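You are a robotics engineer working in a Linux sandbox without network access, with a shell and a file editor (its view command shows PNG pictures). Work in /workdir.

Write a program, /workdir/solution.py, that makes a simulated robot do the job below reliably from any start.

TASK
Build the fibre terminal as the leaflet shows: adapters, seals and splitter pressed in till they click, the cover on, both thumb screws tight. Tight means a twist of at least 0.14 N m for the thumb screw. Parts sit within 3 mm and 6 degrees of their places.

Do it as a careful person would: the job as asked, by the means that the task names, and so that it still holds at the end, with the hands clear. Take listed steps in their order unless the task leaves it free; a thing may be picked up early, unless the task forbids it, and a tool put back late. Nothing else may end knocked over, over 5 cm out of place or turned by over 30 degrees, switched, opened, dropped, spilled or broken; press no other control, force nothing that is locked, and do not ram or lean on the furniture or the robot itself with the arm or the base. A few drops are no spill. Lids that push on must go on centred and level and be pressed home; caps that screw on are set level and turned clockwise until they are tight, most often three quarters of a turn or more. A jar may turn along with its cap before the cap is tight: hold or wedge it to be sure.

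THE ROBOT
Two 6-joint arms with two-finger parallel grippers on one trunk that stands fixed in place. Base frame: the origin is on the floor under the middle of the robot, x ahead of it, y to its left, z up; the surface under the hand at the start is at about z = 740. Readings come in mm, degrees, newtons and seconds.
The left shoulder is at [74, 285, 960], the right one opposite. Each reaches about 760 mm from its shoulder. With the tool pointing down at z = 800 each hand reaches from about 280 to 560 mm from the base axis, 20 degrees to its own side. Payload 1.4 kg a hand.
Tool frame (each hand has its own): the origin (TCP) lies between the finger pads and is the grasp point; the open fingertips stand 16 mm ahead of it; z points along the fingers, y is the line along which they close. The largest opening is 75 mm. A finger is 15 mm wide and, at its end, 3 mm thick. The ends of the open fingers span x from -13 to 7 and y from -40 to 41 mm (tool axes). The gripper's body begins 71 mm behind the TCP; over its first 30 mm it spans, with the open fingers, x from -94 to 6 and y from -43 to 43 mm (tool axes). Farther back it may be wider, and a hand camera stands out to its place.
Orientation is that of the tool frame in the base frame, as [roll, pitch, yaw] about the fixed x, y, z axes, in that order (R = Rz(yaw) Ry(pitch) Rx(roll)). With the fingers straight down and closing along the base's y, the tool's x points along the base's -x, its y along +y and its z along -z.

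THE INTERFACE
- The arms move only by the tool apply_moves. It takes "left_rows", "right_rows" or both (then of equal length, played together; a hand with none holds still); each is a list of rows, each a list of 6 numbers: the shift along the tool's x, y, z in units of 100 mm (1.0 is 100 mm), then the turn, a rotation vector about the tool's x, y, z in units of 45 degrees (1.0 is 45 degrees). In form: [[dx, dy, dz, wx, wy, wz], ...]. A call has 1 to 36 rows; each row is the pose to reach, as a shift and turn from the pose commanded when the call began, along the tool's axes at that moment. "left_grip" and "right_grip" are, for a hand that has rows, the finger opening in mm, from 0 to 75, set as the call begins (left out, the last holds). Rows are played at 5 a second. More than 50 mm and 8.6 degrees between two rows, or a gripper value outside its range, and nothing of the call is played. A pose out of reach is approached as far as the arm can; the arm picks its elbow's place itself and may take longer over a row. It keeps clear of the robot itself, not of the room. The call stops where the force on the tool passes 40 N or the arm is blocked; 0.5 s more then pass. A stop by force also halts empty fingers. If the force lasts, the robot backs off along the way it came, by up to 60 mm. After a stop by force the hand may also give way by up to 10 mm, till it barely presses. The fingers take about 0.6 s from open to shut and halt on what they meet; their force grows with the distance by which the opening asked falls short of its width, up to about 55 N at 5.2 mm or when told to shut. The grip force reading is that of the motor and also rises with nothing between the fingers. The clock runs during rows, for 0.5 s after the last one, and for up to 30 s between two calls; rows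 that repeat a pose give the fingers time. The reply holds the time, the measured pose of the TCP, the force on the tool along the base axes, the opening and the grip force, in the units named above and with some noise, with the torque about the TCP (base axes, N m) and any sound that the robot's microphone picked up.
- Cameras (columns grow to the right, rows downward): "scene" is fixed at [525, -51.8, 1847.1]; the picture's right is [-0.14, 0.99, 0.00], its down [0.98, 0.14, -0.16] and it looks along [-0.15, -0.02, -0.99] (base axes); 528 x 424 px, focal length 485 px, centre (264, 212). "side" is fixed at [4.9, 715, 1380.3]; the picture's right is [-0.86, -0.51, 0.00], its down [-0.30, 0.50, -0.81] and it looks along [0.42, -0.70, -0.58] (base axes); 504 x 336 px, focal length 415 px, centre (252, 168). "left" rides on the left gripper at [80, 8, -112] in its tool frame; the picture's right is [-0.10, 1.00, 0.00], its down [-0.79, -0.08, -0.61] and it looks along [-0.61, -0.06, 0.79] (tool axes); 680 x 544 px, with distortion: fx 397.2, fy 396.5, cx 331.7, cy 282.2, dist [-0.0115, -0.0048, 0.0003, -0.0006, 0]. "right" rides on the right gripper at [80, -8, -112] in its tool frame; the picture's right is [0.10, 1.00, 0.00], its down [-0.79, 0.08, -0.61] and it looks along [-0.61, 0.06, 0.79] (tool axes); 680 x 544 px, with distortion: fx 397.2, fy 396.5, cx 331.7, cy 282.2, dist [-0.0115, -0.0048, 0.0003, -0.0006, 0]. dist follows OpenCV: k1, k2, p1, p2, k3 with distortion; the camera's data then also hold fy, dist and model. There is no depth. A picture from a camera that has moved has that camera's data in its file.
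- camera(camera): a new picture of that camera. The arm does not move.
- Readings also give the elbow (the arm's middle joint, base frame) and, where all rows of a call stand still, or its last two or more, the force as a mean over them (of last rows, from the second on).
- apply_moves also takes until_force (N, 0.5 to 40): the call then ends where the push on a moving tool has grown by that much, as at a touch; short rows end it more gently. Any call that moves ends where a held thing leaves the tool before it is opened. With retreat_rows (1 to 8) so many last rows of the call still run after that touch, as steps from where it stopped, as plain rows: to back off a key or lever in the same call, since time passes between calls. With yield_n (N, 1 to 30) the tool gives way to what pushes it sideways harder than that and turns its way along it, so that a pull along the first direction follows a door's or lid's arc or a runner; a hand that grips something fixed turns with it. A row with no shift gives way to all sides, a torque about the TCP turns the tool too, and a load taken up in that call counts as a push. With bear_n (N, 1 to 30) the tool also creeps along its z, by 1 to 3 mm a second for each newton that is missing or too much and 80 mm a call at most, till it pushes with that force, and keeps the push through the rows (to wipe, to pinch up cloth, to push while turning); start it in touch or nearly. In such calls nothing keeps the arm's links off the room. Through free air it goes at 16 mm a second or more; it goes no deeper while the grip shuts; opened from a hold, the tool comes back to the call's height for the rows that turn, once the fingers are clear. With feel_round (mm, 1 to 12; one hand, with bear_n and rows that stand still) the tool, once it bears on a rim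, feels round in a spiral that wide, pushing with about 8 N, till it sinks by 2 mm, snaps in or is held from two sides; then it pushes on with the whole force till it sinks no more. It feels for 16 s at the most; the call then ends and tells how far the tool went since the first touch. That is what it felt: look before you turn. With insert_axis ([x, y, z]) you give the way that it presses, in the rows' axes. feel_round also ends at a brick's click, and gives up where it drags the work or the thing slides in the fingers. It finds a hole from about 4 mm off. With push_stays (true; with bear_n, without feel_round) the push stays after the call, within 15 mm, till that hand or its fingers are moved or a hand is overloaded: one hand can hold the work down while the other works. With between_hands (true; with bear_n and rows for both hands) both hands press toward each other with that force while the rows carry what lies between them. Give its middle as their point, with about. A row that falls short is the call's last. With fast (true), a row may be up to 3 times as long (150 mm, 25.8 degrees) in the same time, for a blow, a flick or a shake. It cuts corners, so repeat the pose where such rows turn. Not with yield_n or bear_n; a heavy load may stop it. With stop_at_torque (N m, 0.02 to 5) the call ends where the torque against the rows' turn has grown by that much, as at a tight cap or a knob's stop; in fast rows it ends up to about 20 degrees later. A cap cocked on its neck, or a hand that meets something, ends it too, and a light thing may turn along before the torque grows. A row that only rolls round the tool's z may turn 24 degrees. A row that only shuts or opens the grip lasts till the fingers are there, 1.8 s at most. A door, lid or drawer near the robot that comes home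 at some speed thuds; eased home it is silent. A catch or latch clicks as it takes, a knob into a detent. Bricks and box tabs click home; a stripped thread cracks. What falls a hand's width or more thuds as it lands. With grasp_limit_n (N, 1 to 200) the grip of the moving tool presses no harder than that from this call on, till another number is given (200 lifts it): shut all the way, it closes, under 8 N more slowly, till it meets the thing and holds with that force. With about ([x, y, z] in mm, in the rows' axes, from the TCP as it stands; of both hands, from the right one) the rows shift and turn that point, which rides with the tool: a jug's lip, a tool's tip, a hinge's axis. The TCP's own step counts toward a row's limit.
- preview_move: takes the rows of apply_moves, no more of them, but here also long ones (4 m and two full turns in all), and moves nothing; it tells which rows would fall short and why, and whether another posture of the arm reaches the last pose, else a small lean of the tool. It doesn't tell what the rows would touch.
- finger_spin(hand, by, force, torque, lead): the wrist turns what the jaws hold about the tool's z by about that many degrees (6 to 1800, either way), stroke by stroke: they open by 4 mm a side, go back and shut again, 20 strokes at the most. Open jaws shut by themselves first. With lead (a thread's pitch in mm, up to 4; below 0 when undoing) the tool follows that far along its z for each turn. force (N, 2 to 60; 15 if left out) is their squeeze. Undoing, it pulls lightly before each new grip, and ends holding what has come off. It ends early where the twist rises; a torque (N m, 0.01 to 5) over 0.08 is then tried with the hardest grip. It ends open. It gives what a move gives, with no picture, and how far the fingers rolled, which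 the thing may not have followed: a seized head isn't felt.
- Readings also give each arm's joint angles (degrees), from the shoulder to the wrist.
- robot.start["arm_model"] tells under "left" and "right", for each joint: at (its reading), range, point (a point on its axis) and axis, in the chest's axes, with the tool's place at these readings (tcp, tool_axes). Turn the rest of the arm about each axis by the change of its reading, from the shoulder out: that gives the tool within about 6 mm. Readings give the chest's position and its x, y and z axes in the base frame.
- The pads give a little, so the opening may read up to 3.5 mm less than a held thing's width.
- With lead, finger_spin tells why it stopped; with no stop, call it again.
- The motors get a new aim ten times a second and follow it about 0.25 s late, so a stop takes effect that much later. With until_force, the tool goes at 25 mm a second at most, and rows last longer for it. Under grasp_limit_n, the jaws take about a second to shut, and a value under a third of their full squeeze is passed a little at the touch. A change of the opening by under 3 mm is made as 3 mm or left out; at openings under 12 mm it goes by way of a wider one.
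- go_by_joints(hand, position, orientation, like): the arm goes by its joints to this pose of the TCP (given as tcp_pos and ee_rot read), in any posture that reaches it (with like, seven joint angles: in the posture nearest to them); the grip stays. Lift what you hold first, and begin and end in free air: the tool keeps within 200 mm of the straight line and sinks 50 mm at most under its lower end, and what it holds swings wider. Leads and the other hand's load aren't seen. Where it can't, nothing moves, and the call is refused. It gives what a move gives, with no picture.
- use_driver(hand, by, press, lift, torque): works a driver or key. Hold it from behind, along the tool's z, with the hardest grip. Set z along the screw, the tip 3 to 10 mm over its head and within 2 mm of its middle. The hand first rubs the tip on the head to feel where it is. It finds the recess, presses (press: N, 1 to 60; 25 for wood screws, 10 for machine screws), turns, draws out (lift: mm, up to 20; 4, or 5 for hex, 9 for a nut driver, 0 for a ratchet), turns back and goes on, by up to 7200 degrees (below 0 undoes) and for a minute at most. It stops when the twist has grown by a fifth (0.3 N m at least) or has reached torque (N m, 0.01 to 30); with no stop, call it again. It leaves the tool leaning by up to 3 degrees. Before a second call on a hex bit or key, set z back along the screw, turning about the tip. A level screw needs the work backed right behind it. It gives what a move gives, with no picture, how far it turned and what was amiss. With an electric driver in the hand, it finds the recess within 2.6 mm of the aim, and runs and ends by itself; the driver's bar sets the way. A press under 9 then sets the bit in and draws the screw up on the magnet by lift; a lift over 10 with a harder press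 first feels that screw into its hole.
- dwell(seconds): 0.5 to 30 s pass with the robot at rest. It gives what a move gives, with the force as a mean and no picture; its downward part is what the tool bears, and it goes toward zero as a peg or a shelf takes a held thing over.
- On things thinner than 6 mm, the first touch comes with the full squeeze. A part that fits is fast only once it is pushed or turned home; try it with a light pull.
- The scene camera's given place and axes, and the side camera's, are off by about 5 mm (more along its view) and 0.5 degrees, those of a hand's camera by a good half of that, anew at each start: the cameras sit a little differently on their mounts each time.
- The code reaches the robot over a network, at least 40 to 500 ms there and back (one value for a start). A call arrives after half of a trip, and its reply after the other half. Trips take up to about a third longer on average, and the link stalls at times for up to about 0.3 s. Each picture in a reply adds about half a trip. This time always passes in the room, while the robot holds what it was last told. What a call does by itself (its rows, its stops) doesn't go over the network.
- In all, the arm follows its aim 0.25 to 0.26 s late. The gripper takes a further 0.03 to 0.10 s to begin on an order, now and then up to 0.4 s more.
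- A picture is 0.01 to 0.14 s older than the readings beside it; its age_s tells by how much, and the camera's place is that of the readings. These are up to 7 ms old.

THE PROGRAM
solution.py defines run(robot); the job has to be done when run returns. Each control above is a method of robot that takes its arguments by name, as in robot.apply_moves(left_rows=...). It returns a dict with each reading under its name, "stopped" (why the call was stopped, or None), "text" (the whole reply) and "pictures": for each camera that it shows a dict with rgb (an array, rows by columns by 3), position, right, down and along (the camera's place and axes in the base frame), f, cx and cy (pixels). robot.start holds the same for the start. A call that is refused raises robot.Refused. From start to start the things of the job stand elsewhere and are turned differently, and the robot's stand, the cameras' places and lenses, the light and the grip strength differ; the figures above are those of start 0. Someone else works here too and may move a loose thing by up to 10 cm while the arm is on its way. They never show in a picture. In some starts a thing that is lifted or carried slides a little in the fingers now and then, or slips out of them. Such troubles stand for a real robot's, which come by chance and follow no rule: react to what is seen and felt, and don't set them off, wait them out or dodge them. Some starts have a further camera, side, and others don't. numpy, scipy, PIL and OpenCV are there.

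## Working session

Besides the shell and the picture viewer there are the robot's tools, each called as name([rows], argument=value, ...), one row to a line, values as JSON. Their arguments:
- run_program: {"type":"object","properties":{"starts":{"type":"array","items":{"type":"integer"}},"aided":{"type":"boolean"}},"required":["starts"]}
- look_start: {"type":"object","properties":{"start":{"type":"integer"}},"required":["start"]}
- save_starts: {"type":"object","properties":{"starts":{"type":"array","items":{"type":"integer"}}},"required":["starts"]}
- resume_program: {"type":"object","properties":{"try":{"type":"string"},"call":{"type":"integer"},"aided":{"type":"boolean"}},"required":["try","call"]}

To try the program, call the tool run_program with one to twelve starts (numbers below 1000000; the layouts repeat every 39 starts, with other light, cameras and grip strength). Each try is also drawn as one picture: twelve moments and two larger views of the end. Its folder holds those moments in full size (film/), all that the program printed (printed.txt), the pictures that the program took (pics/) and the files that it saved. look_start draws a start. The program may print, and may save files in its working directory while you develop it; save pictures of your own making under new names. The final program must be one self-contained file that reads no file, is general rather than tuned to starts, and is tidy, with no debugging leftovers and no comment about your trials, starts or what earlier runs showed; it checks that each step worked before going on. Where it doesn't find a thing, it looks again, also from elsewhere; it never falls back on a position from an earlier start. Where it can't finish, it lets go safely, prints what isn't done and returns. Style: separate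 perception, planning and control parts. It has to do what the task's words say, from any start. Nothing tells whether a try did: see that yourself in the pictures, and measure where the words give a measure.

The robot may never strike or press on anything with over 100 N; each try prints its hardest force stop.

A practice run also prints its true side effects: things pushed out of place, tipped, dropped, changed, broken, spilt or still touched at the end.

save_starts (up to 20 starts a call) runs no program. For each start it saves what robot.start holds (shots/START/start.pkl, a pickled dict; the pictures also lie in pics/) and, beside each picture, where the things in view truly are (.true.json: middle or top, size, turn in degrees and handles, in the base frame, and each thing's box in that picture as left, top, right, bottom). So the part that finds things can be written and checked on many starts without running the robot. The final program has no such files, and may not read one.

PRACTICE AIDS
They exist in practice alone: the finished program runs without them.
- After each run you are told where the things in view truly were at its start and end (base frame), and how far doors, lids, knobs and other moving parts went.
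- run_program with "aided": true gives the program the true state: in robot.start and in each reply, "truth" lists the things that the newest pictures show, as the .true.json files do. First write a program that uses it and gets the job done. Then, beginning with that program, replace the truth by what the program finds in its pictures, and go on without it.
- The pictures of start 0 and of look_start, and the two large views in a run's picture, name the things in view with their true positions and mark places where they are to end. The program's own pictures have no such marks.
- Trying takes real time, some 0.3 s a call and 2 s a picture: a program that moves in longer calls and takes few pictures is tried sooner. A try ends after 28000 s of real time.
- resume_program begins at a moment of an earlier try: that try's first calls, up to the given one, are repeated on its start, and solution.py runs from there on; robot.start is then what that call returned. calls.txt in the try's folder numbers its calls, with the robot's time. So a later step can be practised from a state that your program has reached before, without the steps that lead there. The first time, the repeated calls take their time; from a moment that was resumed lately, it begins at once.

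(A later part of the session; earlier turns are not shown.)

```bash
cd /workdir; cat src/h_arm.py src/z_dev.py; cat tmp/f.sh; cat tmp/judge.py
```

```text
# =============================================================================
# Control: one arm
# =============================================================================

TRAIL = np.array([0.16, 0.38, 0.25, 0.16, 0.2, 0.18]) + BACKLASH  # degrees by which a moving joint stops short


class Trouble(Exception):
    """A step did not go as planned."""


class Arm:
    """Moves one arm between true poses, and keeps track of what it was last told."""

    def __init__(self, robot, hand, calibration):
        self.robot, self.hand, self.calibration = robot, hand, calibration
        self.read, self.slack, self.droop, self.clicks = None, np.zeros(6), np.zeros(6), 0
        self.note(robot.start)
        self.command = self.read

    def note(self, reply):
        axes = Rotation.from_euler("xyz", reply[f"{self.hand}_ee_rot"], degrees=True).as_matrix()
        read = backward(self.hand, frame(axes, reply[f"{self.hand}_tcp_pos"]))
        if self.read is not None:
            self.slack = np.clip(self.slack + read - self.read, -BACKLASH, BACKLASH)
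        self.read, self.width = read, reply[f"{self.hand}_grip_width"]
        self.clicks += any(sound in str(reply.get("heard")) for sound in ("snap", "click"))
        self.reply = {key: value for key, value in reply.items() if key not in ("pictures", "truth", "text")}  # DEV

    @property
    def joints(self):
        return self.read - self.slack

    @property
    def pose(self):
        return self.calibration.tool(self.hand, self.joints)

    def joints_for(self, pose):
        return self.calibration.joints(self.hand, pose)

    def play(self, path, grip=None, **options):
        """Command these joint vectors one after the other."""
        for first in range(0, len(path), 36):
            part, start = path[first:first + 36], inverse(forward(self.hand, self.command))
            rows = [to_twist(start @ forward(self.hand, joints)) / [100, 100, 100, 45, 45, 45] for joints in part]
            order = {f"{self.hand}_rows": np.array(rows).tolist(), **options}
            if grip is not None:
                order[f"{self.hand}_grip"] = float(np.clip(grip, 0, 75))
            reply = self.robot.apply_moves(**order)
            self.note(reply)
            if reply["stopped"] or any("out of reach" in key for key in reply):
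                self.command = self.read
                raise Trouble(f"the {self.hand} arm stopped short: {reply['stopped'] or 'out of reach'}")
            self.command = part[-1]

    def come_to_rest(self):
        """Wait till the readings stand still: an arm goes on swaying for a moment after a move."""
        for _ in range(6):
            before = forward(self.hand, self.read)
            self.note(self.robot.dwell(seconds=0.5))
            trace("rest", moved=gap(before, forward(self.hand, self.read)))  # DEV
            if gap(before, forward(self.hand, self.read))[0] < 0.5:
                return

    def steps(self, waypoints, stride=40.0, swing=8.0):
        """Joint vectors through these waypoints that keep to the size of a row."""
        path = [self.command]
        for goal in waypoints:
            start = path[-1]
            for count in itertools.count(1):
                leg = np.linspace(start, goal, count + 1)
                poses = [forward(self.hand, joints) for joints in leg]
                if all(np.all(np.less(gap(a, b), (stride, swing))) for a, b in zip(poses, poses[1:])):
                    break
            path.extend(leg[1:])
        return path[1:]

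    def jump(self, joints):
        """Go by the joints to a posture. This also makes the robot's command known exactly."""
        pose = forward(self.hand, joints)
        self.note(self.robot.go_by_joints(
            hand=self.hand, position=pose[:3, 3].tolist(), like=np.insert(joints, 2, 0).tolist(),
            orientation=Rotation.from_matrix(pose[:3, :3]).as_euler("xyz", degrees=True).tolist()))
        self.command = joints

    def follow(self, goals, grip=None, free=True):
        """Lead the joints through these angles, allowing for their friction; a joint that is to stay is left alone."""
        commands, command, expected = [], self.command, self.joints
        for goal in goals:
            moves = np.abs(goal - expected) > 0.04
            command = np.where(moves, goal + self.droop + TRAIL * np.sign(goal - expected), command)
            expected = np.where(moves, goal, expected)
            commands.append(command)
        moved = command != self.command
        self.play(self.steps(commands) + [command], grip)
        if free:
            self.droop += 0.4 * moved * np.clip(expected - self.joints, -0.5, 0.5)

    def line(self, pose, stride=30.0, grip=None, free=True):
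        """Go straight to a true pose."""
        start = self.pose
        distance, angle = gap(start, pose)
        count = int(max(distance / stride, angle / 7)) + 1
        self.follow([self.joints_for(blend(start, pose, (k + 1) / count)) for k in range(count)], grip, free)

    def settle(self, pose, stride=10.0, tolerance=1.0):
        """Go straight to a true pose, and make up for what the joints fall short by."""
        self.line(pose, stride)
        for _ in range(3):
            if gap(self.pose, pose)[0] > tolerance:
                self.follow([self.joints_for(pose)])

    def aim(self, point, target, tolerance):
        """Set the wrist so that a dip of the shoulder alone brings a point of the tool onto the target's origin.

        The tolerance holds along the target's x and y. Returns the miss that is left.
        """
        for attempt in itertools.count():
            slopes = target[:3, :3].T @ jacobian(self.hand, self.joints, point)[:3]
            offset = carry(inverse(target) @ self.pose, point)
            if offset[2] < 2 and attempt < 12:
                self.dip(point, offset[2] - 4.5)
                continue
            landing = np.eye(3)[:2] - np.outer(slopes[:2, 1] / slopes[2, 1], Z)
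            miss, levers = landing @ offset, landing @ slopes[:, 3:5]
            if np.all(np.abs(miss) < tolerance) or attempt >= 12:
                return miss
            change = np.linalg.solve(levers, -miss)
            for joint in np.argsort(np.abs(change)):
                scaled = levers[:, 1 - joint] / tolerance
                alone = -scaled @ (miss / tolerance) / (scaled @ scaled)
                if np.all(np.abs(miss + alone * levers[:, 1 - joint]) < 0.7 * np.array(tolerance)):
                    change[joint], change[1 - joint] = 0, alone
                    break
            self.follow([self.joints + np.r_[0, 0, 0, change, 0]])

    def dip(self, point, depth):
        """Lower a point of the tool by the shoulder alone: unlike a move of several joints, that keeps to its arc."""
        change = np.eye(6)[1] * -depth / jacobian(self.hand, self.joints, point)[2, 1]
        self.follow([self.joints + share * change for share in (0.33, 0.67, 1)], free=False)

    def press(self, poses, point, force):
        """Aim at these true poses in turn, and beyond them by as much as makes a point of the tool push down."""
        goals = []
        for joints in map(self.joints_for, poses):
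            torque = -force * np.degrees(jacobian(self.hand, joints, point)[2]) / 1000
            goals.append(joints + self.droop + np.degrees(torque / JOINT_STIFFNESS))
        self.play(self.steps(goals, stride=6) + goals[-1:])

    def grip(self, opening, **options):
        self.play([self.command] * 5, opening, **options)
# ---- development only -------------------------------------------------------
import os, pickle, time, traceback, glob
np.set_printoptions(linewidth=220, suppress=True, precision=2)
DEV = dict(calls=0, log=None, phase=0, t=0.0, t0=time.time(), truth=None)
RESUME = None
STOP_AFTER = None


def trace(*a, **k):
    if DEV["log"] is None:
        DEV["log"] = open("log.txt", "a")
    def show(v):
        try: return str(np.round(v, 2)) if not isinstance(v, (str, bool, type(None))) else str(v)
        except Exception: return str(v)
    print("%d" % DEV["calls"], *a, *["%s=%s" % (n, show(v)) for n, v in k.items()], file=DEV["log"], flush=True)


class Counting:
    def __init__(self, robot):
        self.robot, self.start, self.Refused = robot, robot.start, robot.Refused

    def __getattr__(self, name):
        def call(**k):
            DEV["calls"] += 1
            reply = getattr(self.robot, name)(**k)
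            DEV["t"] = reply.get("time_s", DEV["t"])
            if name == "camera":
                DEV["truth"], DEV["picture"] = reply.get("truth"), reply["pictures"][k["camera"]]
            if reply.get("heard") or reply.get("stopped"):
                trace("REPLY", heard=reply.get("heard"), stopped=reply.get("stopped"))
            return reply
        return call


def keep_view(hand, view):
    view.tag = "v%d" % DEV["calls"]
    os.makedirs("views", exist_ok=True)
    picture = {k: v for k, v in DEV["picture"].items() if k != "rgb"}
    picture["png"] = cv2.imencode(".png", np.asarray(DEV["picture"]["rgb"], np.uint8))[1]
    pickle.dump(dict(picture=picture, hand=hand.name, joints=view.joints, mount=hand.mount, width=hand.arm.width, pose=view.pose,
                     case=hand.world.case.spot, truth=DEV["truth"], state=hand.world.calibration.state, load=hand.load and (hand.load.kind.name, hand.load.pose)),
                open("views/%d.pkl" % DEV["calls"], "wb"))


def _known():
    known = {name: value for name, value in globals().items() if isinstance(value, (type, Kind)) and getattr(value, "__module__", None) == Kind.__module__}
    known.update({"seat%d" % k: seat for k, seat in enumerate(itertools.chain(*STEPS))})
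    return known


def checkpoint(job):
    ids = {id(value): name for name, value in _known().items()}
    ids[id(job.robot)] = "robot"
    ids.update({id(hand.viewpoints): "viewpoints" for hand in job.hands.values()})
    class P(pickle.Pickler):
        def persistent_id(self, obj): return ids.get(id(obj))
    os.makedirs("ckpt", exist_ok=True)
    with open("ckpt/%d.pkl" % DEV["calls"], "wb") as f:
        P(f).dump((job, DEV["phase"], DEV["calls"]))
    trace("--- checkpoint", t=DEV["t"], real=time.time() - DEV["t0"], cpu=time.process_time(), mb=__import__('resource').getrusage(0).ru_maxrss // 1024)


def restore(path, robot):
    known = {**_known(), "robot": robot, "viewpoints": None}
    class U(pickle.Unpickler):
        def persistent_load(self, name): return known[name]
    job, DEV["phase"], DEV["calls"] = U(open(path, "rb")).load()
    job.world.failures, job.world.turned = Counter(), Counter(job.world.turned)
    for name, hand in job.hands.items():
        picture = dict(rgb=np.zeros((544, 680, 3)), f=397.2, cx=331.7, cy=282.2, position=(0, 0, 0), right=X, down=Y, along=Z)
        hand.viewpoints = Viewpoints(HandView(picture, job.world.calibration, name, hand.arm.joints, hand.mount, 75))
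    return job


def dev_run(robot):
    cv2.setNumThreads(1)
    robot = Counting(robot)
    job = restore(glob.glob("/workdir/runs/%s/ckpt/%d.pkl" % RESUME)[0], robot) if RESUME else Job(robot)
    try:
        for DEV["phase"], phase in list(enumerate((job.get_bearings, job.look_round, job.place_case, job.assemble)))[DEV["phase"]:]:
            trace("=== PHASE", phase.__name__)
            phase()
            if phase.__name__ == STOP_AFTER:
                break
    except GiveUp as reason:
        print(f"Giving up: {reason}.")
    except Exception:
        trace("CRASH", traceback.format_exc())
        print("CRASH", traceback.format_exc()[-300:])
        return
    checkpoint(job)
    job.withdraw()
    print("Not done: " + ", ".join(job.left_to_do()) if job.left_to_do() else "The terminal is built.")
f () 
{ 
    awk -v a=$2 -v b=$3 '$1+0>=a && $1+0<=b' runs/$1/log.txt | grep -v -E "^[0-9]+ (--- |saw|examined)" | sed -E 's/ +/ /g; s/\[ /[/g; s/ \]/]/g' | cut -c1-${W:-160}
}
g(){ awk -v a=$2 -v b=$3 '$1+0>=a && $1+0<=b' runs/$1/log.txt | grep -E "$4" | sed -E 's/ +/ /g; s/\[ /[/g; s/ \]/]/g' | cut -c1-${W:-150}; }
"""judge.py RUNPREFIX : per start, calls, troubles, taps"""
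import sys,glob,re,collections
for d in sorted(glob.glob('/workdir/runs/%s*'%sys.argv[1]),key=lambda d:int(d.split('t')[-1])):
    L=open(d+'/log.txt').read().splitlines();taps=[];kind=None
    for l in L:
        if ' HOP ' in l:
            kind=l.split()[2];taps.append([kind[:3],0 if 'goal=None' not in l or kind=='case' else -1])
        if ' tap ' in l: taps[-1][1]+=1
        if 'not as planned' in l: taps[-1][1]='x'
    last=[l for l in L if 'checkpoint' in l][-1]
    print(d.split('/')[-1],last.replace('--- checkpoint ',''),'|',' '.join('%s%s'%(k,'>' if n==-1 else n) for k,n in taps))
    for l in L:
        if re.search('TROUBLE|CRASH|re-placed|heard=(?!snap|None)',l): print('    ',l[:150])
    print('     tight:',[re.search(r'turned=(\S+).*?([-\d.]+) *\] lag',l).groups() for l in L if 'firm=True' in l])
```

```bash
cd /workdir; . tmp/f.sh; W=200; f 042_start73 930 1200 | grep -v " rest "
```

```text
930 held deck v930 q=0.8 unmoved=0.75 off=[0.1 -0.13 0.05 0.11 0.42 -0.09] seen=[0.11 -0.18 -0.09 0.25 0.29 -0.15]
930 case v930 quality=0.69 n=956 doubt=1.54 off=[0.39 -0.45 -0.07 -0.03 -0.2 0.04]
930 level spread=0.12
934 case v934 quality=0.75 n=1249 doubt=4.32 off=[-0.45 -0.17 0.17 0. -0.05 -0.07]
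934 in seat deck q=0.89 n=207 off=[-0.05 0.86 -0.24 0.16 0.04 0.08] top=-0.1
934 HOP cover left cost=1.81 at=[468.24 250.69 752.77] rolls=[0 0] tilt=24.0 askew=False goal=0 to=[437.49 -59.8]
944 gripped cover width=13.4 due=14 off=[0.51 0.15 -1.16 -0.12 -0.02 -0.13]
947 held cover v947 q=0.85 unmoved=0.84 off=[0.22 0.3 -0.87 -0.51 0.03 0.24] seen=[0.12 0.29 -0.81 -0.53 0.04 0.24]
950 held cover v950 q=0.82 unmoved=0.79 off=[0.22 0.3 -0.87 -0.51 0.03 0.24] seen=[0.2 0.47 -0.79 -0.43 0.01 0.12]
950 case v950 quality=0.61 n=1318 doubt=4.74 off=[1.57 0.85 0.43 -0.28 -0.24 -0.1]
956 held cover v956 q=0.83 unmoved=0.81 off=[0.22 0.3 -0.87 -0.51 0.03 0.24] seen=[0.2 0.43 -0.82 -0.39 0.02 0.08]
956 case v956 quality=0.56 n=842 doubt=1.08 off=[0.83 -1.24 -0.04 -0.77 -0.05 -0.22]
965 tap nudge=[0. 2.5] after=[0.74 2.48 -5.24]
968 held cover v968 q=0.85 unmoved=0.8 off=[0.22 0.3 -0.87 -0.51 0.03 0.24] seen=[0.33 0.35 -0.92 -0.37 0.03 0.06]
968 case v968 quality=0.57 n=731 doubt=1.52 off=[-0.49 -0.34 0.44 -0.69 0.08 -0.12]
975 centred after=[0.38 0.15 -5.67]
977 press force=4 off=[1.48 -0.84 -0.42] read=[2.4 -2.3 2.9] heard=None
978 press force=8 off=[1.59 -0.84 -1.95] read=[1. -1. 7.4] heard=None
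979 REPLY heard=None stopped=stopped in row 1 (left hand): the force on the tool passed its limit at 40 N (the readings are from after the stop); the commanded pose is now the measured one
979 TROUBLE the left arm stopped short: stopped in row 1 (left hand): the force on the tool passed its limit at 40 N (the readings are from after the stop); the commanded pose is now the measured one
985 held cover v985 q=0.84 unmoved=0.21 off=[-0.5 -0.24 -0.66 0.27 -0.05 -0.62] seen=[-0.5 -0.24 -0.66 0.27 -0.05 -0.62]
985 case v985 quality=0.79 n=347 doubt=4.62 off=[-2.26 1.15 0.7 -0.3 0.3 0.88]
987 down cover off=[2.07 -1.82 1.84 -0.25 -0.31 -0.13]
991 case v991 quality=0.77 n=452 doubt=0.91 off=[-1.73 -4.12 1.41 -0.84 -0.14 -0.86]
991 HOP cover right cost=2.35 at=[441.87 117.14 751.55] rolls=[0 0] tilt=24.0 askew=False goal=0 to=[441.09 -60.62]
996 case v996 quality=0.76 n=413 doubt=1.79 off=[-2.14 -0.01 2.31 -0.7 -0.59 -0.31]
1002 case v1002 quality=0.75 n=386 doubt=0.83 off=[-0.93 -2.56 2.03 -0.45 -0.76 0.]
1007 gripped cover width=13.4 due=14 off=[0.82 0.52 2.38 0.27 -0.24 -0.11]
1010 held cover v1010 q=0.84 unmoved=0.84 off=[1.78 -0.24 1.1 0.17 0.24 -0.17] seen=[1.86 -0.23 1.03 0.18 0.24 -0.18]
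1010 case v1010 quality=0.77 n=336 doubt=0.84 off=[-1.6 -1.59 1.94 -0.54 0.14 0.18]
1013 held cover v1013 q=0.82 unmoved=0.79 off=[1.78 -0.24 1.1 0.17 0.24 -0.17] seen=[1.82 -0.41 1.09 0.07 0.2 -0.11]
1013 case v1013 quality=0.67 n=1277 doubt=4.41 off=[0.96 -0.04 0.81 -0.07 0.19 0.22]
1018 held cover v1018 q=0.82 unmoved=0.81 off=[1.78 -0.24 1.1 0.17 0.24 -0.17] seen=[1.72 -0.35 1.19 0.02 0.23 -0.1]
1018 case v1018 quality=0.56 n=973 doubt=1.06 off=[0.1 -0.34 -0.31 -0.56 -0.12 0.16]
1031 tap nudge=[0. 2.5] after=[-0.68 2.13 -1.43]
1035 held cover v1035 q=0.81 unmoved=0.8 off=[1.78 -0.24 1.1 0.17 0.24 -0.17] seen=[1.79 -0.32 1.12 0. 0.2 -0.12]
1035 case v1035 quality=0.52 n=974 doubt=0.86 off=[0.13 -0.67 -0.62 -0.52 -0.16 0.22]
1039 held cover v1039 q=0.79 unmoved=0.77 off=[1.78 -0.24 1.1 0.17 0.24 -0.17] seen=[1.73 -0.36 1.21 -0.03 0.19 -0.11]
1039 case v1039 quality=0.68 n=1230 doubt=4.38 off=[-0.22 -0.2 0.15 -0.06 0.12 0.05]
1046 tap nudge=[0.99 2.5] after=[0.81 1.35 -4.26]
1049 held cover v1049 q=0.83 unmoved=0.82 off=[1.78 -0.24 1.1 0.17 0.24 -0.17] seen=[1.8 -0.29 1.12 -0.02 0.22 -0.12]
1049 case v1049 quality=0.55 n=721 doubt=1.64 off=[0.43 0.19 0.34 -0.8 -0.27 0.07]
1052 centred after=[0.65 -1.73 -6.72]
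1054 press force=4 off=[0.91 -0.1 -1.35] read=[2.4 1.4 5.3] heard=None
1055 press force=8 off=[0.13 -0.41 -2.29] read=[0.7 1.3 6.1] heard=None
1056 pressed offset=[1.14 -3.37 -0.04] clicked=False entered=True
1058 held cover v1058 q=0.82 unmoved=0.81 off=[1.78 -0.24 1.1 0.17 0.24 -0.17] seen=[1.82 -0.3 1.09 0.03 0.18 -0.15]
1058 case v1058 quality=0.59 n=765 doubt=1.5 off=[0.55 -0.83 -0.8 -0.64 -0.34 0.2]
1058 level spread=0.78
1062 case v1062 quality=0.76 n=152 doubt=4.33 off=[-0.34 -1.17 -0.21 0.32 0.02 -0.28]
1062 in seat cover q=0.85 n=269 off=[-0.79 4.82 0.23 0.25 -0.07 0.3] top=0.66
1062 HOP screw right cost=0.0 at=[585.3 -288.61 750.16] rolls=[90 0] tilt=40.0 askew=False goal=0 to=[442.21 8.21]
1073 gripped screw width=20.4 due=21.5 off=[0.05 0.32 0.88 -0.07 -0.16 0.09]
1076 held screw v1076 q=0.95 unmoved=0.96 off=[1.15 -0.17 0.98 0.02 0.78 0.03] seen=[1.33 -0.2 1.13 0.07 1.35 0.08]
1079 held screw v1079 q=0.94 unmoved=0.79 off=[2. -0.29 -0.27 0.11 0.44 0.13] seen=[2. -0.29 -0.27 0.11 0.44 0.13]
1079 case v1079 quality=0.96 n=319 doubt=4.67 off=[0.27 3.97 0.99 0.27 0.03 -0.02]
1085 held screw v1085 q=0.93 unmoved=0.91 off=[2. -0.29 -0.27 0.11 0.44 0.13] seen=[2.41 -0.26 0.06 0.16 1.84 0.19]
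1085 case v1085 quality=0.93 n=337 doubt=1.0 off=[-1.41 -0.94 0.5 0.12 0.09 0.17]
1090 tap nudge=[0. 0.] after=[0.65 -0.38 -3.43]
1093 press force=4 off=[1.02 1.87 4.52] read=[-1.4 -1.4 5.8] heard=None
1094 pressed offset=[1.56 -1.7 6.74] clicked=False entered=False
1098 press force=4 off=[0.19 -0.42 1.89] read=[-1.5 -2.8 3.6] heard=None
1099 pressed offset=[1.75 -0.87 6.78] clicked=False entered=False
1103 press force=4 off=[0.98 1.14 4.55] read=[0.3 -0.6 4.3] heard=None
1104 pressed offset=[1.97 -0.19 6.32] clicked=False entered=False
1108 press force=4 off=[0.21 0.55 3.92] read=[-1.2 -1.8 4.8] heard=None
1109 pressed offset=[-0.34 0.35 6.75] clicked=False entered=False
1113 press force=4 off=[-0.63 0.73 3.25] read=[-0.9 -0.4 4.5] heard=None
1114 pressed offset=[-0.94 -0.6 6.49] clicked=False entered=False
1118 press force=4 off=[0.29 2.09 2.3] read=[0.8 -0.3 2.1] heard=None
1119 pressed offset=[0.93 -1.44 5.31] clicked=False entered=False
1123 press force=4 off=[0.33 1.92 -3.13] read=[3.3 4.9 1.2] heard=None
1124 pressed offset=[2.59 -1.7 -1.28] clicked=False entered=True
1126 held screw v1126 q=0.93 unmoved=0.92 off=[2. -0.29 -0.27 0.11 0.44 0.13] seen=[2.36 -0.25 -0.18 0.15 1.31 0.18]
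1126 case v1126 quality=0.88 n=295 doubt=1.52 off=[-0.36 1.49 0.23 0.09 0.06 -0.38]
1126 level spread=0.17
1130 case v1130 quality=0.96 n=317 doubt=4.31 off=[0.37 0.67 0.27 0.11 -0.05 0.02]
1130 in seat screw q=0.92 n=72 off=[0.1 2.15 -4.44 2.52 -2.25 -0.04] top=-3.84
1130 HOP screw left cost=0.83 at=[291.87 87.25 750.56] rolls=[64 0] tilt=14.0 askew=False goal=0 to=[446.11 -127.26]
1135 case v1135 quality=0.81 n=171 doubt=2.51 off=[8.43 3.38 -0.79 0.17 -0.85 -0.42]
1135 not as planned
1135 HOP screw left cost=1.48 at=[291.8 82.73 751.25] rolls=[90 0] tilt=40.0 askew=False goal=0 to=[446.85 -128.39]
1138 case v1138 quality=0.79 n=229 doubt=1.72 off=[0.29 -0.64 1.12 0.2 -0.04 -0.23]
1144 case v1144 quality=0.66 n=92 doubt=1.38 off=[1.29 -0.38 0.59 -0.03 -0.22 0.03]
1146 gripped screw width=20.4 due=21.5 off=[1.24 -0.87 0.09 -0.23 -0.19 -0.14]
1149 held screw v1149 q=0.9 unmoved=0.89 off=[1.2 0.17 0.23 0.02 1.36 0.02] seen=[1.19 0.18 0.46 0.03 1.63 0.03]
1149 case v1149 quality=0.75 n=213 doubt=1.26 off=[-1.21 0.07 0.39 0.12 0.07 0.03]
1152 held screw v1152 q=0.9 unmoved=0.89 off=[1.2 0.17 0.23 0.02 1.36 0.02] seen=[0.93 0.1 0.38 0.1 1.03 0.11]
1152 case v1152 quality=0.96 n=311 doubt=4.61 off=[-0.34 -0.37 0.44 0.3 -0.25 0.16]
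1158 held screw v1158 q=0.92 unmoved=0.9 off=[1.2 0.17 0.23 0.02 1.36 0.02] seen=[0.91 0.08 0.11 0.1 0.5 0.11]
1158 case v1158 quality=0.91 n=277 doubt=1.02 off=[0.47 -0.73 0.3 0.1 -0.09 -0.12]
1160 tap nudge=[0. 0.] after=[0.21 -0.21 -4.6]
1163 press force=4 off=[0.09 -1.96 -3.89] read=[1.5 -3.5 2.3] heard=None
1164 pressed offset=[-2.15 -0.04 -2.43] clicked=False entered=True
1167 held screw v1167 q=0.89 unmoved=0.88 off=[1.2 0.17 0.23 0.02 1.36 0.02] seen=[0.63 0.08 0.42 0.16 0.48 0.19]
1167 case v1167 quality=0.87 n=252 doubt=1.54 off=[1.27 -0.67 -0.17 0.07 -0.05 0.05]
1167 level spread=0.16
1171 case v1171 quality=0.95 n=310 doubt=4.32 off=[-0.4 0.66 -0.2 0.18 -0.03 0.17]
1171 in seat screw q=0.95 n=72 off=[-0.03 1.38 -3.5 1.37 1.74 -0.] top=-3.09
1171 SCREW right yaws=[8.48 -81.52]
1177 case v1177 quality=0.86 n=235 doubt=4.7 off=[-4.6 8.25 2.18 -0.54 -0.11 -0.17]
1178 REPLY heard=None stopped=stopped in row 2 (right hand): the force on the tool passed its limit at 40 N (the readings are from after the stop); the commanded pose is now the measured one
1178 TROUBLE the right arm stopped short: stopped in row 2 (right hand): the force on the tool passed its limit at 40 N (the readings are from after the stop); the commanded pose is now the measured o
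1179 REPLY heard=None stopped=stopped in row 1 (right hand): the force on the tool passed its limit at 40 N (the readings are from after the stop); the commanded pose is now the measured one
1179 TROUBLE in recovery the right arm stopped short: stopped in row 1 (right hand): the force on the tool passed its limit at 40 N (the readings are from after the stop); the commanded pose is now th
1182 SCREW right yaws=[-11.73 -76.73]
1185 case v1185 quality=0.86 n=258 doubt=6.08 off=[-2.42 0.64 2.57 -0.65 -0.02 0.47]
1192 stroke firm=False turned=0 twists=[0.] lag=0.26 width=19.9
1197 case v1197 quality=0.79 n=220 doubt=2.26 off=[1.22 -2.91 -0.74 -0.15 0.03 -0.02]
1200 stroke firm=False turned=60.0 twists=[-0.] lag=0.23 width=20.6
```

```bash
cd /workdir; for r in runs/03[3-9]* runs/04*; do echo "== $r"; grep -E "centred|in seat cover|in seat screw" $r/log.txt | sed -E 's/ +/ /g; s/\[ /[/g; s/ \]/]/g' | cut -c1-130; done 2>/dev/null | head -170
```

```text
== runs/033_start1
== runs/033_start12
636 in seat cover q=0.87 n=225 off=[-0.23 -1.69 0.67 -0.05 0.02 0.02] top=0.78
682 in seat screw q=0.95 n=72 off=[0.59 0.1 -4.28 -1.48 1.75 0.] top=-3.86
733 in seat screw q=0.94 n=72 off=[-0.37 -0.12 -2.52 -0.92 -0.18 -0.] top=-2.34
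== runs/033_start18
== runs/033_start25
== runs/033_start5
== runs/033_start9
652 in seat cover q=0.81 n=229 off=[0.88 -0.4 1.52 3.32 -0.23 0.01] top=5.96
665 in seat cover q=0.89 n=296 off=[-0.4 0.08 0.14 -0.14 -0.06 -0.01] top=0.41
726 in seat screw q=0.92 n=72 off=[-0.01 -0.54 -3.35 1.35 -0.36 -0.] top=-3.09
770 in seat screw q=0.94 n=72 off=[0.23 -0.44 -3.78 1.76 -1.12 -0.] top=-3.38
== runs/034_start18
513 centred after=[0.95 1.45 -1.4]
521 in seat cover q=0.89 n=265 off=[-0.08 1.18 -0.02 0.15 0.04 -0.03] top=0.23
548 in seat screw q=0.96 n=72 off=[0.78 -0.33 -1.85 -0.67 -1.4 0.] top=-1.56
616 in seat screw q=0.95 n=72 off=[-1.47 0.03 -4.24 -1.21 1.55 0.] top=-3.87
== runs/034_start2
== runs/034_start25
744 centred after=[0.1 0.26 -5.8]
752 in seat cover q=0.87 n=280 off=[-0.05 0.71 -0.14 -0.25 0.2 -0.03] top=0.51
788 in seat screw q=0.97 n=72 off=[1.28 -0.38 -3.31 -1.02 -0.73 -0.] top=-3.08
862 in seat screw q=0.96 n=72 off=[-0.93 0.61 -3.6 0.74 2.03 0.] top=-3.2
== runs/034_start3
561 centred after=[-0.51 -0.42 -5.21]
569 in seat cover q=0.9 n=278 off=[-0.27 0.65 0.25 0.19 0.14 0.33] top=0.72
595 in seat screw q=0.96 n=72 off=[-1.68 -0.93 -5.59 0.59 1.42 -0.01] top=-5.3
646 in seat screw q=0.16 n=72 off=[5.15 1.8 1.2 -0.3 0.88 0.] top=1.37
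648 in seat screw q=0.14 n=91 off=[-6.1 -2.82 -1.08 0.16 -0.65 0.01] top=-0.95
650 in seat screw q=0.22 n=44 off=[1.88 2.16 5.22 -0.29 -0.39 -0.01] top=5.31
== runs/034_start5
748 centred after=[-0.03 -0.31 -6.33]
756 in seat cover q=0.91 n=267 off=[0.56 1.02 0.09 0.22 -0.01 0.08] top=0.37
782 in seat screw q=0.95 n=72 off=[1.15 -1.43 -4.01 -0.58 -1.67 -0.] top=-3.68
836 in seat screw q=0.92 n=72 off=[-2.07 0.37 -4.26 1.3 2. 0.01] top=-3.81
== runs/034_start6
671 centred after=[0.16 0.13 -6.32]
679 in seat cover q=0.89 n=264 off=[0.77 1.86 -0.22 -0.13 0. -0.01] top=-0.06
733 in seat screw q=0.97 n=72 off=[1.37 -1.34 -2.44 -1.06 -2.12 -0.] top=-1.99
779 in seat screw q=0.95 n=72 off=[-1.13 0.42 -2.3 0.77 2.28 -0.] top=-1.85
== runs/035_start3
== runs/036_start3
718 in seat screw q=0.95 n=72 off=[0.23 0.02 -0.76 2.08 -0.4 -0.] top=-0.38
== runs/037_start10
668 centred after=[1.27 -0.39 -2.98]
676 in seat cover q=0.91 n=260 off=[0.63 0.21 0.01 -0.2 0.03 0.09] top=0.29
909 in seat screw q=0.98 n=72 off=[0.02 0.47 1.48 -0.72 0.55 0.] top=1.65
956 in seat screw q=0.95 n=72 off=[-0.8 -0.15 1.57 -1.73 1.1 -0.] top=1.95
== runs/037_start11
== runs/037_start2
== runs/037_start4
617 centred after=[-0.05 -1.18 -6.18]
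625 in seat cover q=0.91 n=278 off=[-0.3 -0.66 0.03 0.04 0.02 -0.03] top=0.12
658 in seat screw q=0.94 n=72 off=[0.87 0.51 0.56 -0.06 -0.93 -0.] top=0.74
704 in seat screw q=0.96 n=72 off=[-0.45 0.91 1.11 0.69 1.95 0.] top=1.49
== runs/037_start7
807 centred after=[0.39 -0.01 -6.17]
815 in seat cover q=0.91 n=264 off=[0.36 0.51 -0.02 -0.05 0. 0.11] top=0.05
846 in seat screw q=0.96 n=72 off=[0.03 -0.16 1.57 -0.82 -0.78 0.] top=1.78
896 in seat screw q=0.96 n=72 off=[-0.7 -0.66 0.2 -1.18 0.55 0.] top=0.44
== runs/037_start8
654 centred after=[-0.17 -0.51 -6.03]
662 in seat cover q=0.91 n=288 off=[-0.36 -0.33 -0.04 0.19 0.14 0.21] top=0.42
691 in seat screw q=0.95 n=72 off=[1.21 0.68 0.01 0.69 -1.94 -0.] top=0.38
743 in seat screw q=0.97 n=72 off=[-1.4 -0.55 -1.32 -1.59 2.56 -0.] top=-0.77
== runs/038_start13
550 centred after=[0.68 1.15 -6.65]
558 in seat cover q=0.88 n=262 off=[0.88 3.84 0.2 0.25 0.11 -0.12] top=0.69
664 in seat screw q=0.97 n=72 off=[0.4 -1.39 2.32 -0. -1.75 -0.] top=2.65
719 in seat screw q=0.95 n=72 off=[0.35 -1.03 1.48 -0.62 0.27 -0.] top=1.61
== runs/038_start15
713 centred after=[0.08 -0.05 -5.58]
721 in seat cover q=0.88 n=306 off=[0.16 0.71 0.11 0.37 -0.01 -0.09] top=0.59
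752 in seat screw q=0.96 n=72 off=[1.1 -0.11 -0.56 0.35 -1.94 -0.] top=-0.2
798 in seat screw q=0.95 n=72 off=[0.34 -0.85 2.31 -1.54 -1.22 -0.] top=2.67
== runs/038_start16
580 centred after=[1.23 -0.12 -5.37]
588 in seat cover q=0.91 n=256 off=[-0.5 -0.06 0.28 0.21 -0.12 -0.05] top=0.74
638 in seat screw q=0.97 n=72 off=[1.25 -0.01 0.8 0.51 -2.18 0.] top=1.2
688 in seat screw q=0.97 n=72 off=[0.71 0.03 1.21 1.32 -1.53 -0.] top=1.58
== runs/038_start17
646 centred after=[-0.39 0.69 -5.91]
654 in seat cover q=0.91 n=264 off=[0.11 0.62 0.31 -0.16 0.02 -0.2] top=0.55
693 in seat screw q=0.98 n=72 off=[-0.6 -0.23 1.27 -0.98 0.89 -0.] top=1.51
749 in seat screw q=0.95 n=72 off=[0.41 -0.42 0.86 0.27 -1.66 -0.] top=1.17
== runs/038_start20
557 centred after=[0.19 0.22 -5.64]
565 in seat cover q=0.9 n=269 off=[0.32 -0.19 0.39 -0.07 -0.06 0.14] top=0.57
657 in seat screw q=0.96 n=72 off=[-1.52 -0.91 -0.31 -1.22 1.62 -0.] top=0.06
717 in seat screw q=0.92 n=72 off=[0.9 -0.1 -1.97 -1.01 -1. -0.] top=-1.71
== runs/038_start21
614 centred after=[0.33 -0.27 -5.88]
622 in seat cover q=0.9 n=265 off=[-0.49 0.85 -0.31 0.25 0.08 0.02] top=0.14
672 in seat screw q=0.95 n=72 off=[1.12 0.19 -0.08 1.43 -1.48 -0.] top=0.29
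737 in seat screw q=0.96 n=72 off=[-0.25 -0.81 0. 0.29 0.89 0.] top=0.17
== runs/039_start22
574 centred after=[0.04 -0.37 -6.17]
582 in seat cover q=0.9 n=269 off=[0.39 0.92 0.33 -0.07 0.08 0.06] top=0.55
612 in seat screw q=0.94 n=72 off=[-1.61 -1.07 -0.28 -0.99 1.76 0.01] top=0.1
647 in seat screw q=0.96 n=72 off=[0.44 -1.41 0.94 -0.83 -1.7 0.] top=1.29
== runs/039_start23
717 centred after=[-0.17 -0.84 -6.38]
725 in seat cover q=0.91 n=269 off=[0.15 0.52 0.3 0.02 0.05 -0.11] top=0.41
773 in seat screw q=0.96 n=72 off=[0.88 -0.27 0.07 0.47 -1.17 0.] top=0.3
820 in seat screw q=0.96 n=72 off=[-0.71 -0.24 -0.16 0.99 1.22 -0.] top=0.13
== runs/039_start24
810 centred after=[-1.01 0.03 -5.1]
818 in seat cover q=0.9 n=310 off=[0. -0.06 0.37 -0.26 -0.21 0.27] top=1.03
849 in seat screw q=0.95 n=72 off=[-0.6 -1.58 -0.43 -2.06 0.03 0.] top=-0.05
901 in seat screw q=0.96 n=72 off=[1.1 0.11 -2.03 -1.28 -1.09 0.] top=-1.72
== runs/039_start26
680 centred after=[0.81 -0.04 -6.03]
688 in seat cover q=0.91 n=268 off=[0.25 -0.22 0.13 0.05 0.11 -0.04] top=0.38
714 in seat screw q=0.95 n=72 off=[0.01 -0.26 -0.39 -1.07 -0.25 -0.] top=-0.19
784 in seat screw q=0.93 n=72 off=[-2.19 0.32 0.13 0.56 3.56 -0.04] top=0.77
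== runs/039_start27
696 centred after=[0.21 0.48 -5.12]
704 in seat cover q=0.91 n=273 off=[-0.37 0.5 0.37 -0.1 0.1 0.28] top=0.66
767 in seat screw q=0.97 n=72 off=[-1.48 -0.89 -2.5 -1.53 0.73 0.] top=-2.19
== runs/039_start28
648 centred after=[0.37 0.16 -3.4]
656 in seat cover q=0.91 n=276 off=[0.82 2.05 -0.13 0.26 0.02 -0.04] top=0.23
682 in seat screw q=0.96 n=72 off=[-0.84 -1.66 1.55 -1.17 0.54 -0.] top=1.79
724 in seat screw q=0.96 n=72 off=[-0.84 -0.89 1.4 -0.53 1.11 0.] top=1.63
== runs/040_start29
681 centred after=[-0.03 0.24 -6.43]
689 in seat cover q=0.91 n=298 off=[-0.21 0.37 0.13 0.04 0.19 0.09] top=0.49
717 in seat screw q=0.96 n=72 off=[1.31 -0.44 0.79 0.26 -2.47 -0.] top=1.24
745 in seat screw q=0.95 n=72 off=[-0.71 -0.93 -0.02 -0.73 1.61 -0.] top=0.31
== runs/040_start31
695 centred after=[1.52 -0.27 -2.32]
703 in seat cover q=0.91 n=264 off=[0.36 0.33 0.08 -0.15 0.1 0.17] top=0.44
735 in seat screw q=0.97 n=72 off=[-0.96 -0.5 0.12 -0.89 0.69 -0.] top=0.33
850 in seat screw q=0.94 n=72 off=[0.19 -0.22 1.12 0.15 -0.92 0.] top=1.29
== runs/040_start32
628 centred after=[0.17 -0.28 -4.81]
636 in seat cover q=0.9 n=288 off=[0.1 0.19 0.49 0.05 -0.01 -0.25] top=0.56
677 in seat screw q=0.95 n=72 off=[0.77 0.2 0.71 1.24 -1.7 0.] top=1.1
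728 in seat screw q=0.91 n=72 off=[0.38 -0.6 1.64 -1.97 -0.4 -0.] top=2.0
== runs/040_start34
794 centred after=[0.36 0.2 -6.01]
802 in seat cover q=0.88 n=264 off=[-0.27 -0.49 0.33 -0.05 -0.05 -0.17] top=0.46
871 in seat screw q=0.97 n=72 off=[0.36 1.06 1.31 1.08 0.53 0.] top=1.53
922 in seat screw q=0.96 n=72 off=[1.12 1.09 -0.41 1.77 -0.77 -0.] top=-0.05
== runs/040_start35
680 centred after=[0.1 -2.76 -2.03]
688 in seat cover q=0.92 n=265 off=[0.19 -0.55 -0.18 0.13 -0.05 0.06] top=0.05
739 in seat screw q=0.96 n=72 off=[0.5 0.63 0.87 0.15 -1.31 -0.] top=1.12
795 in seat screw q=0.96 n=72 off=[-0.59 0.34 -0.24 0.24 0.85 0.] top=-0.08
== runs/040_start36
== runs/041_start34
== runs/042_start37
697 centred after=[0.26 0.4 -5.93]
707 in seat cover q=0.88 n=262 off=[0.33 0.54 0.41 -0.33 -0.05 0.02] top=0.9
787 in seat screw q=0.96 n=72 off=[0.38 -0.74 3.03 0.71 -0.89 0.] top=3.24
847 in seat screw q=0.95 n=72 off=[-0.3 -0.94 1.62 -0.35 1.53 0.] top=1.91
== runs/042_start38
822 centred after=[-0.45 -1.1 -5.86]
832 in seat cover q=0.89 n=301 off=[0.49 2.54 -0.39 0.14 0.17 0.03] top=0.06
888 in seat screw q=0.97 n=72 off=[0.7 -0.05 -0.95 1.22 -1.04 0.] top=-0.66
961 in seat screw q=0.97 n=72 off=[0.19 -1.53 0.44 -2.1 0.58 -0.01] top=0.83
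== runs/042_start44
1153 centred after=[0.07 0.59 -3.39]
1163 in seat cover q=0.89 n=294 off=[0.05 -0.52 0.11 0.23 0.12 -0.03] top=0.59
1203 in seat screw q=0.95 n=72 off=[1.41 0.15 -2.47 -0.2 -1.44 0.] top=-2.2
1241 in seat screw q=0.95 n=72 off=[-1.54 -0.24 -1.26 -1.01 1.9 0.] top=-0.86
== runs/042_start66
778 centred after=[-0.26 1.45 -5.11]
788 in seat cover q=0.92 n=272 off=[-0.14 1.81 0.25 -0.22 0.02 0.06] top=0.55
```

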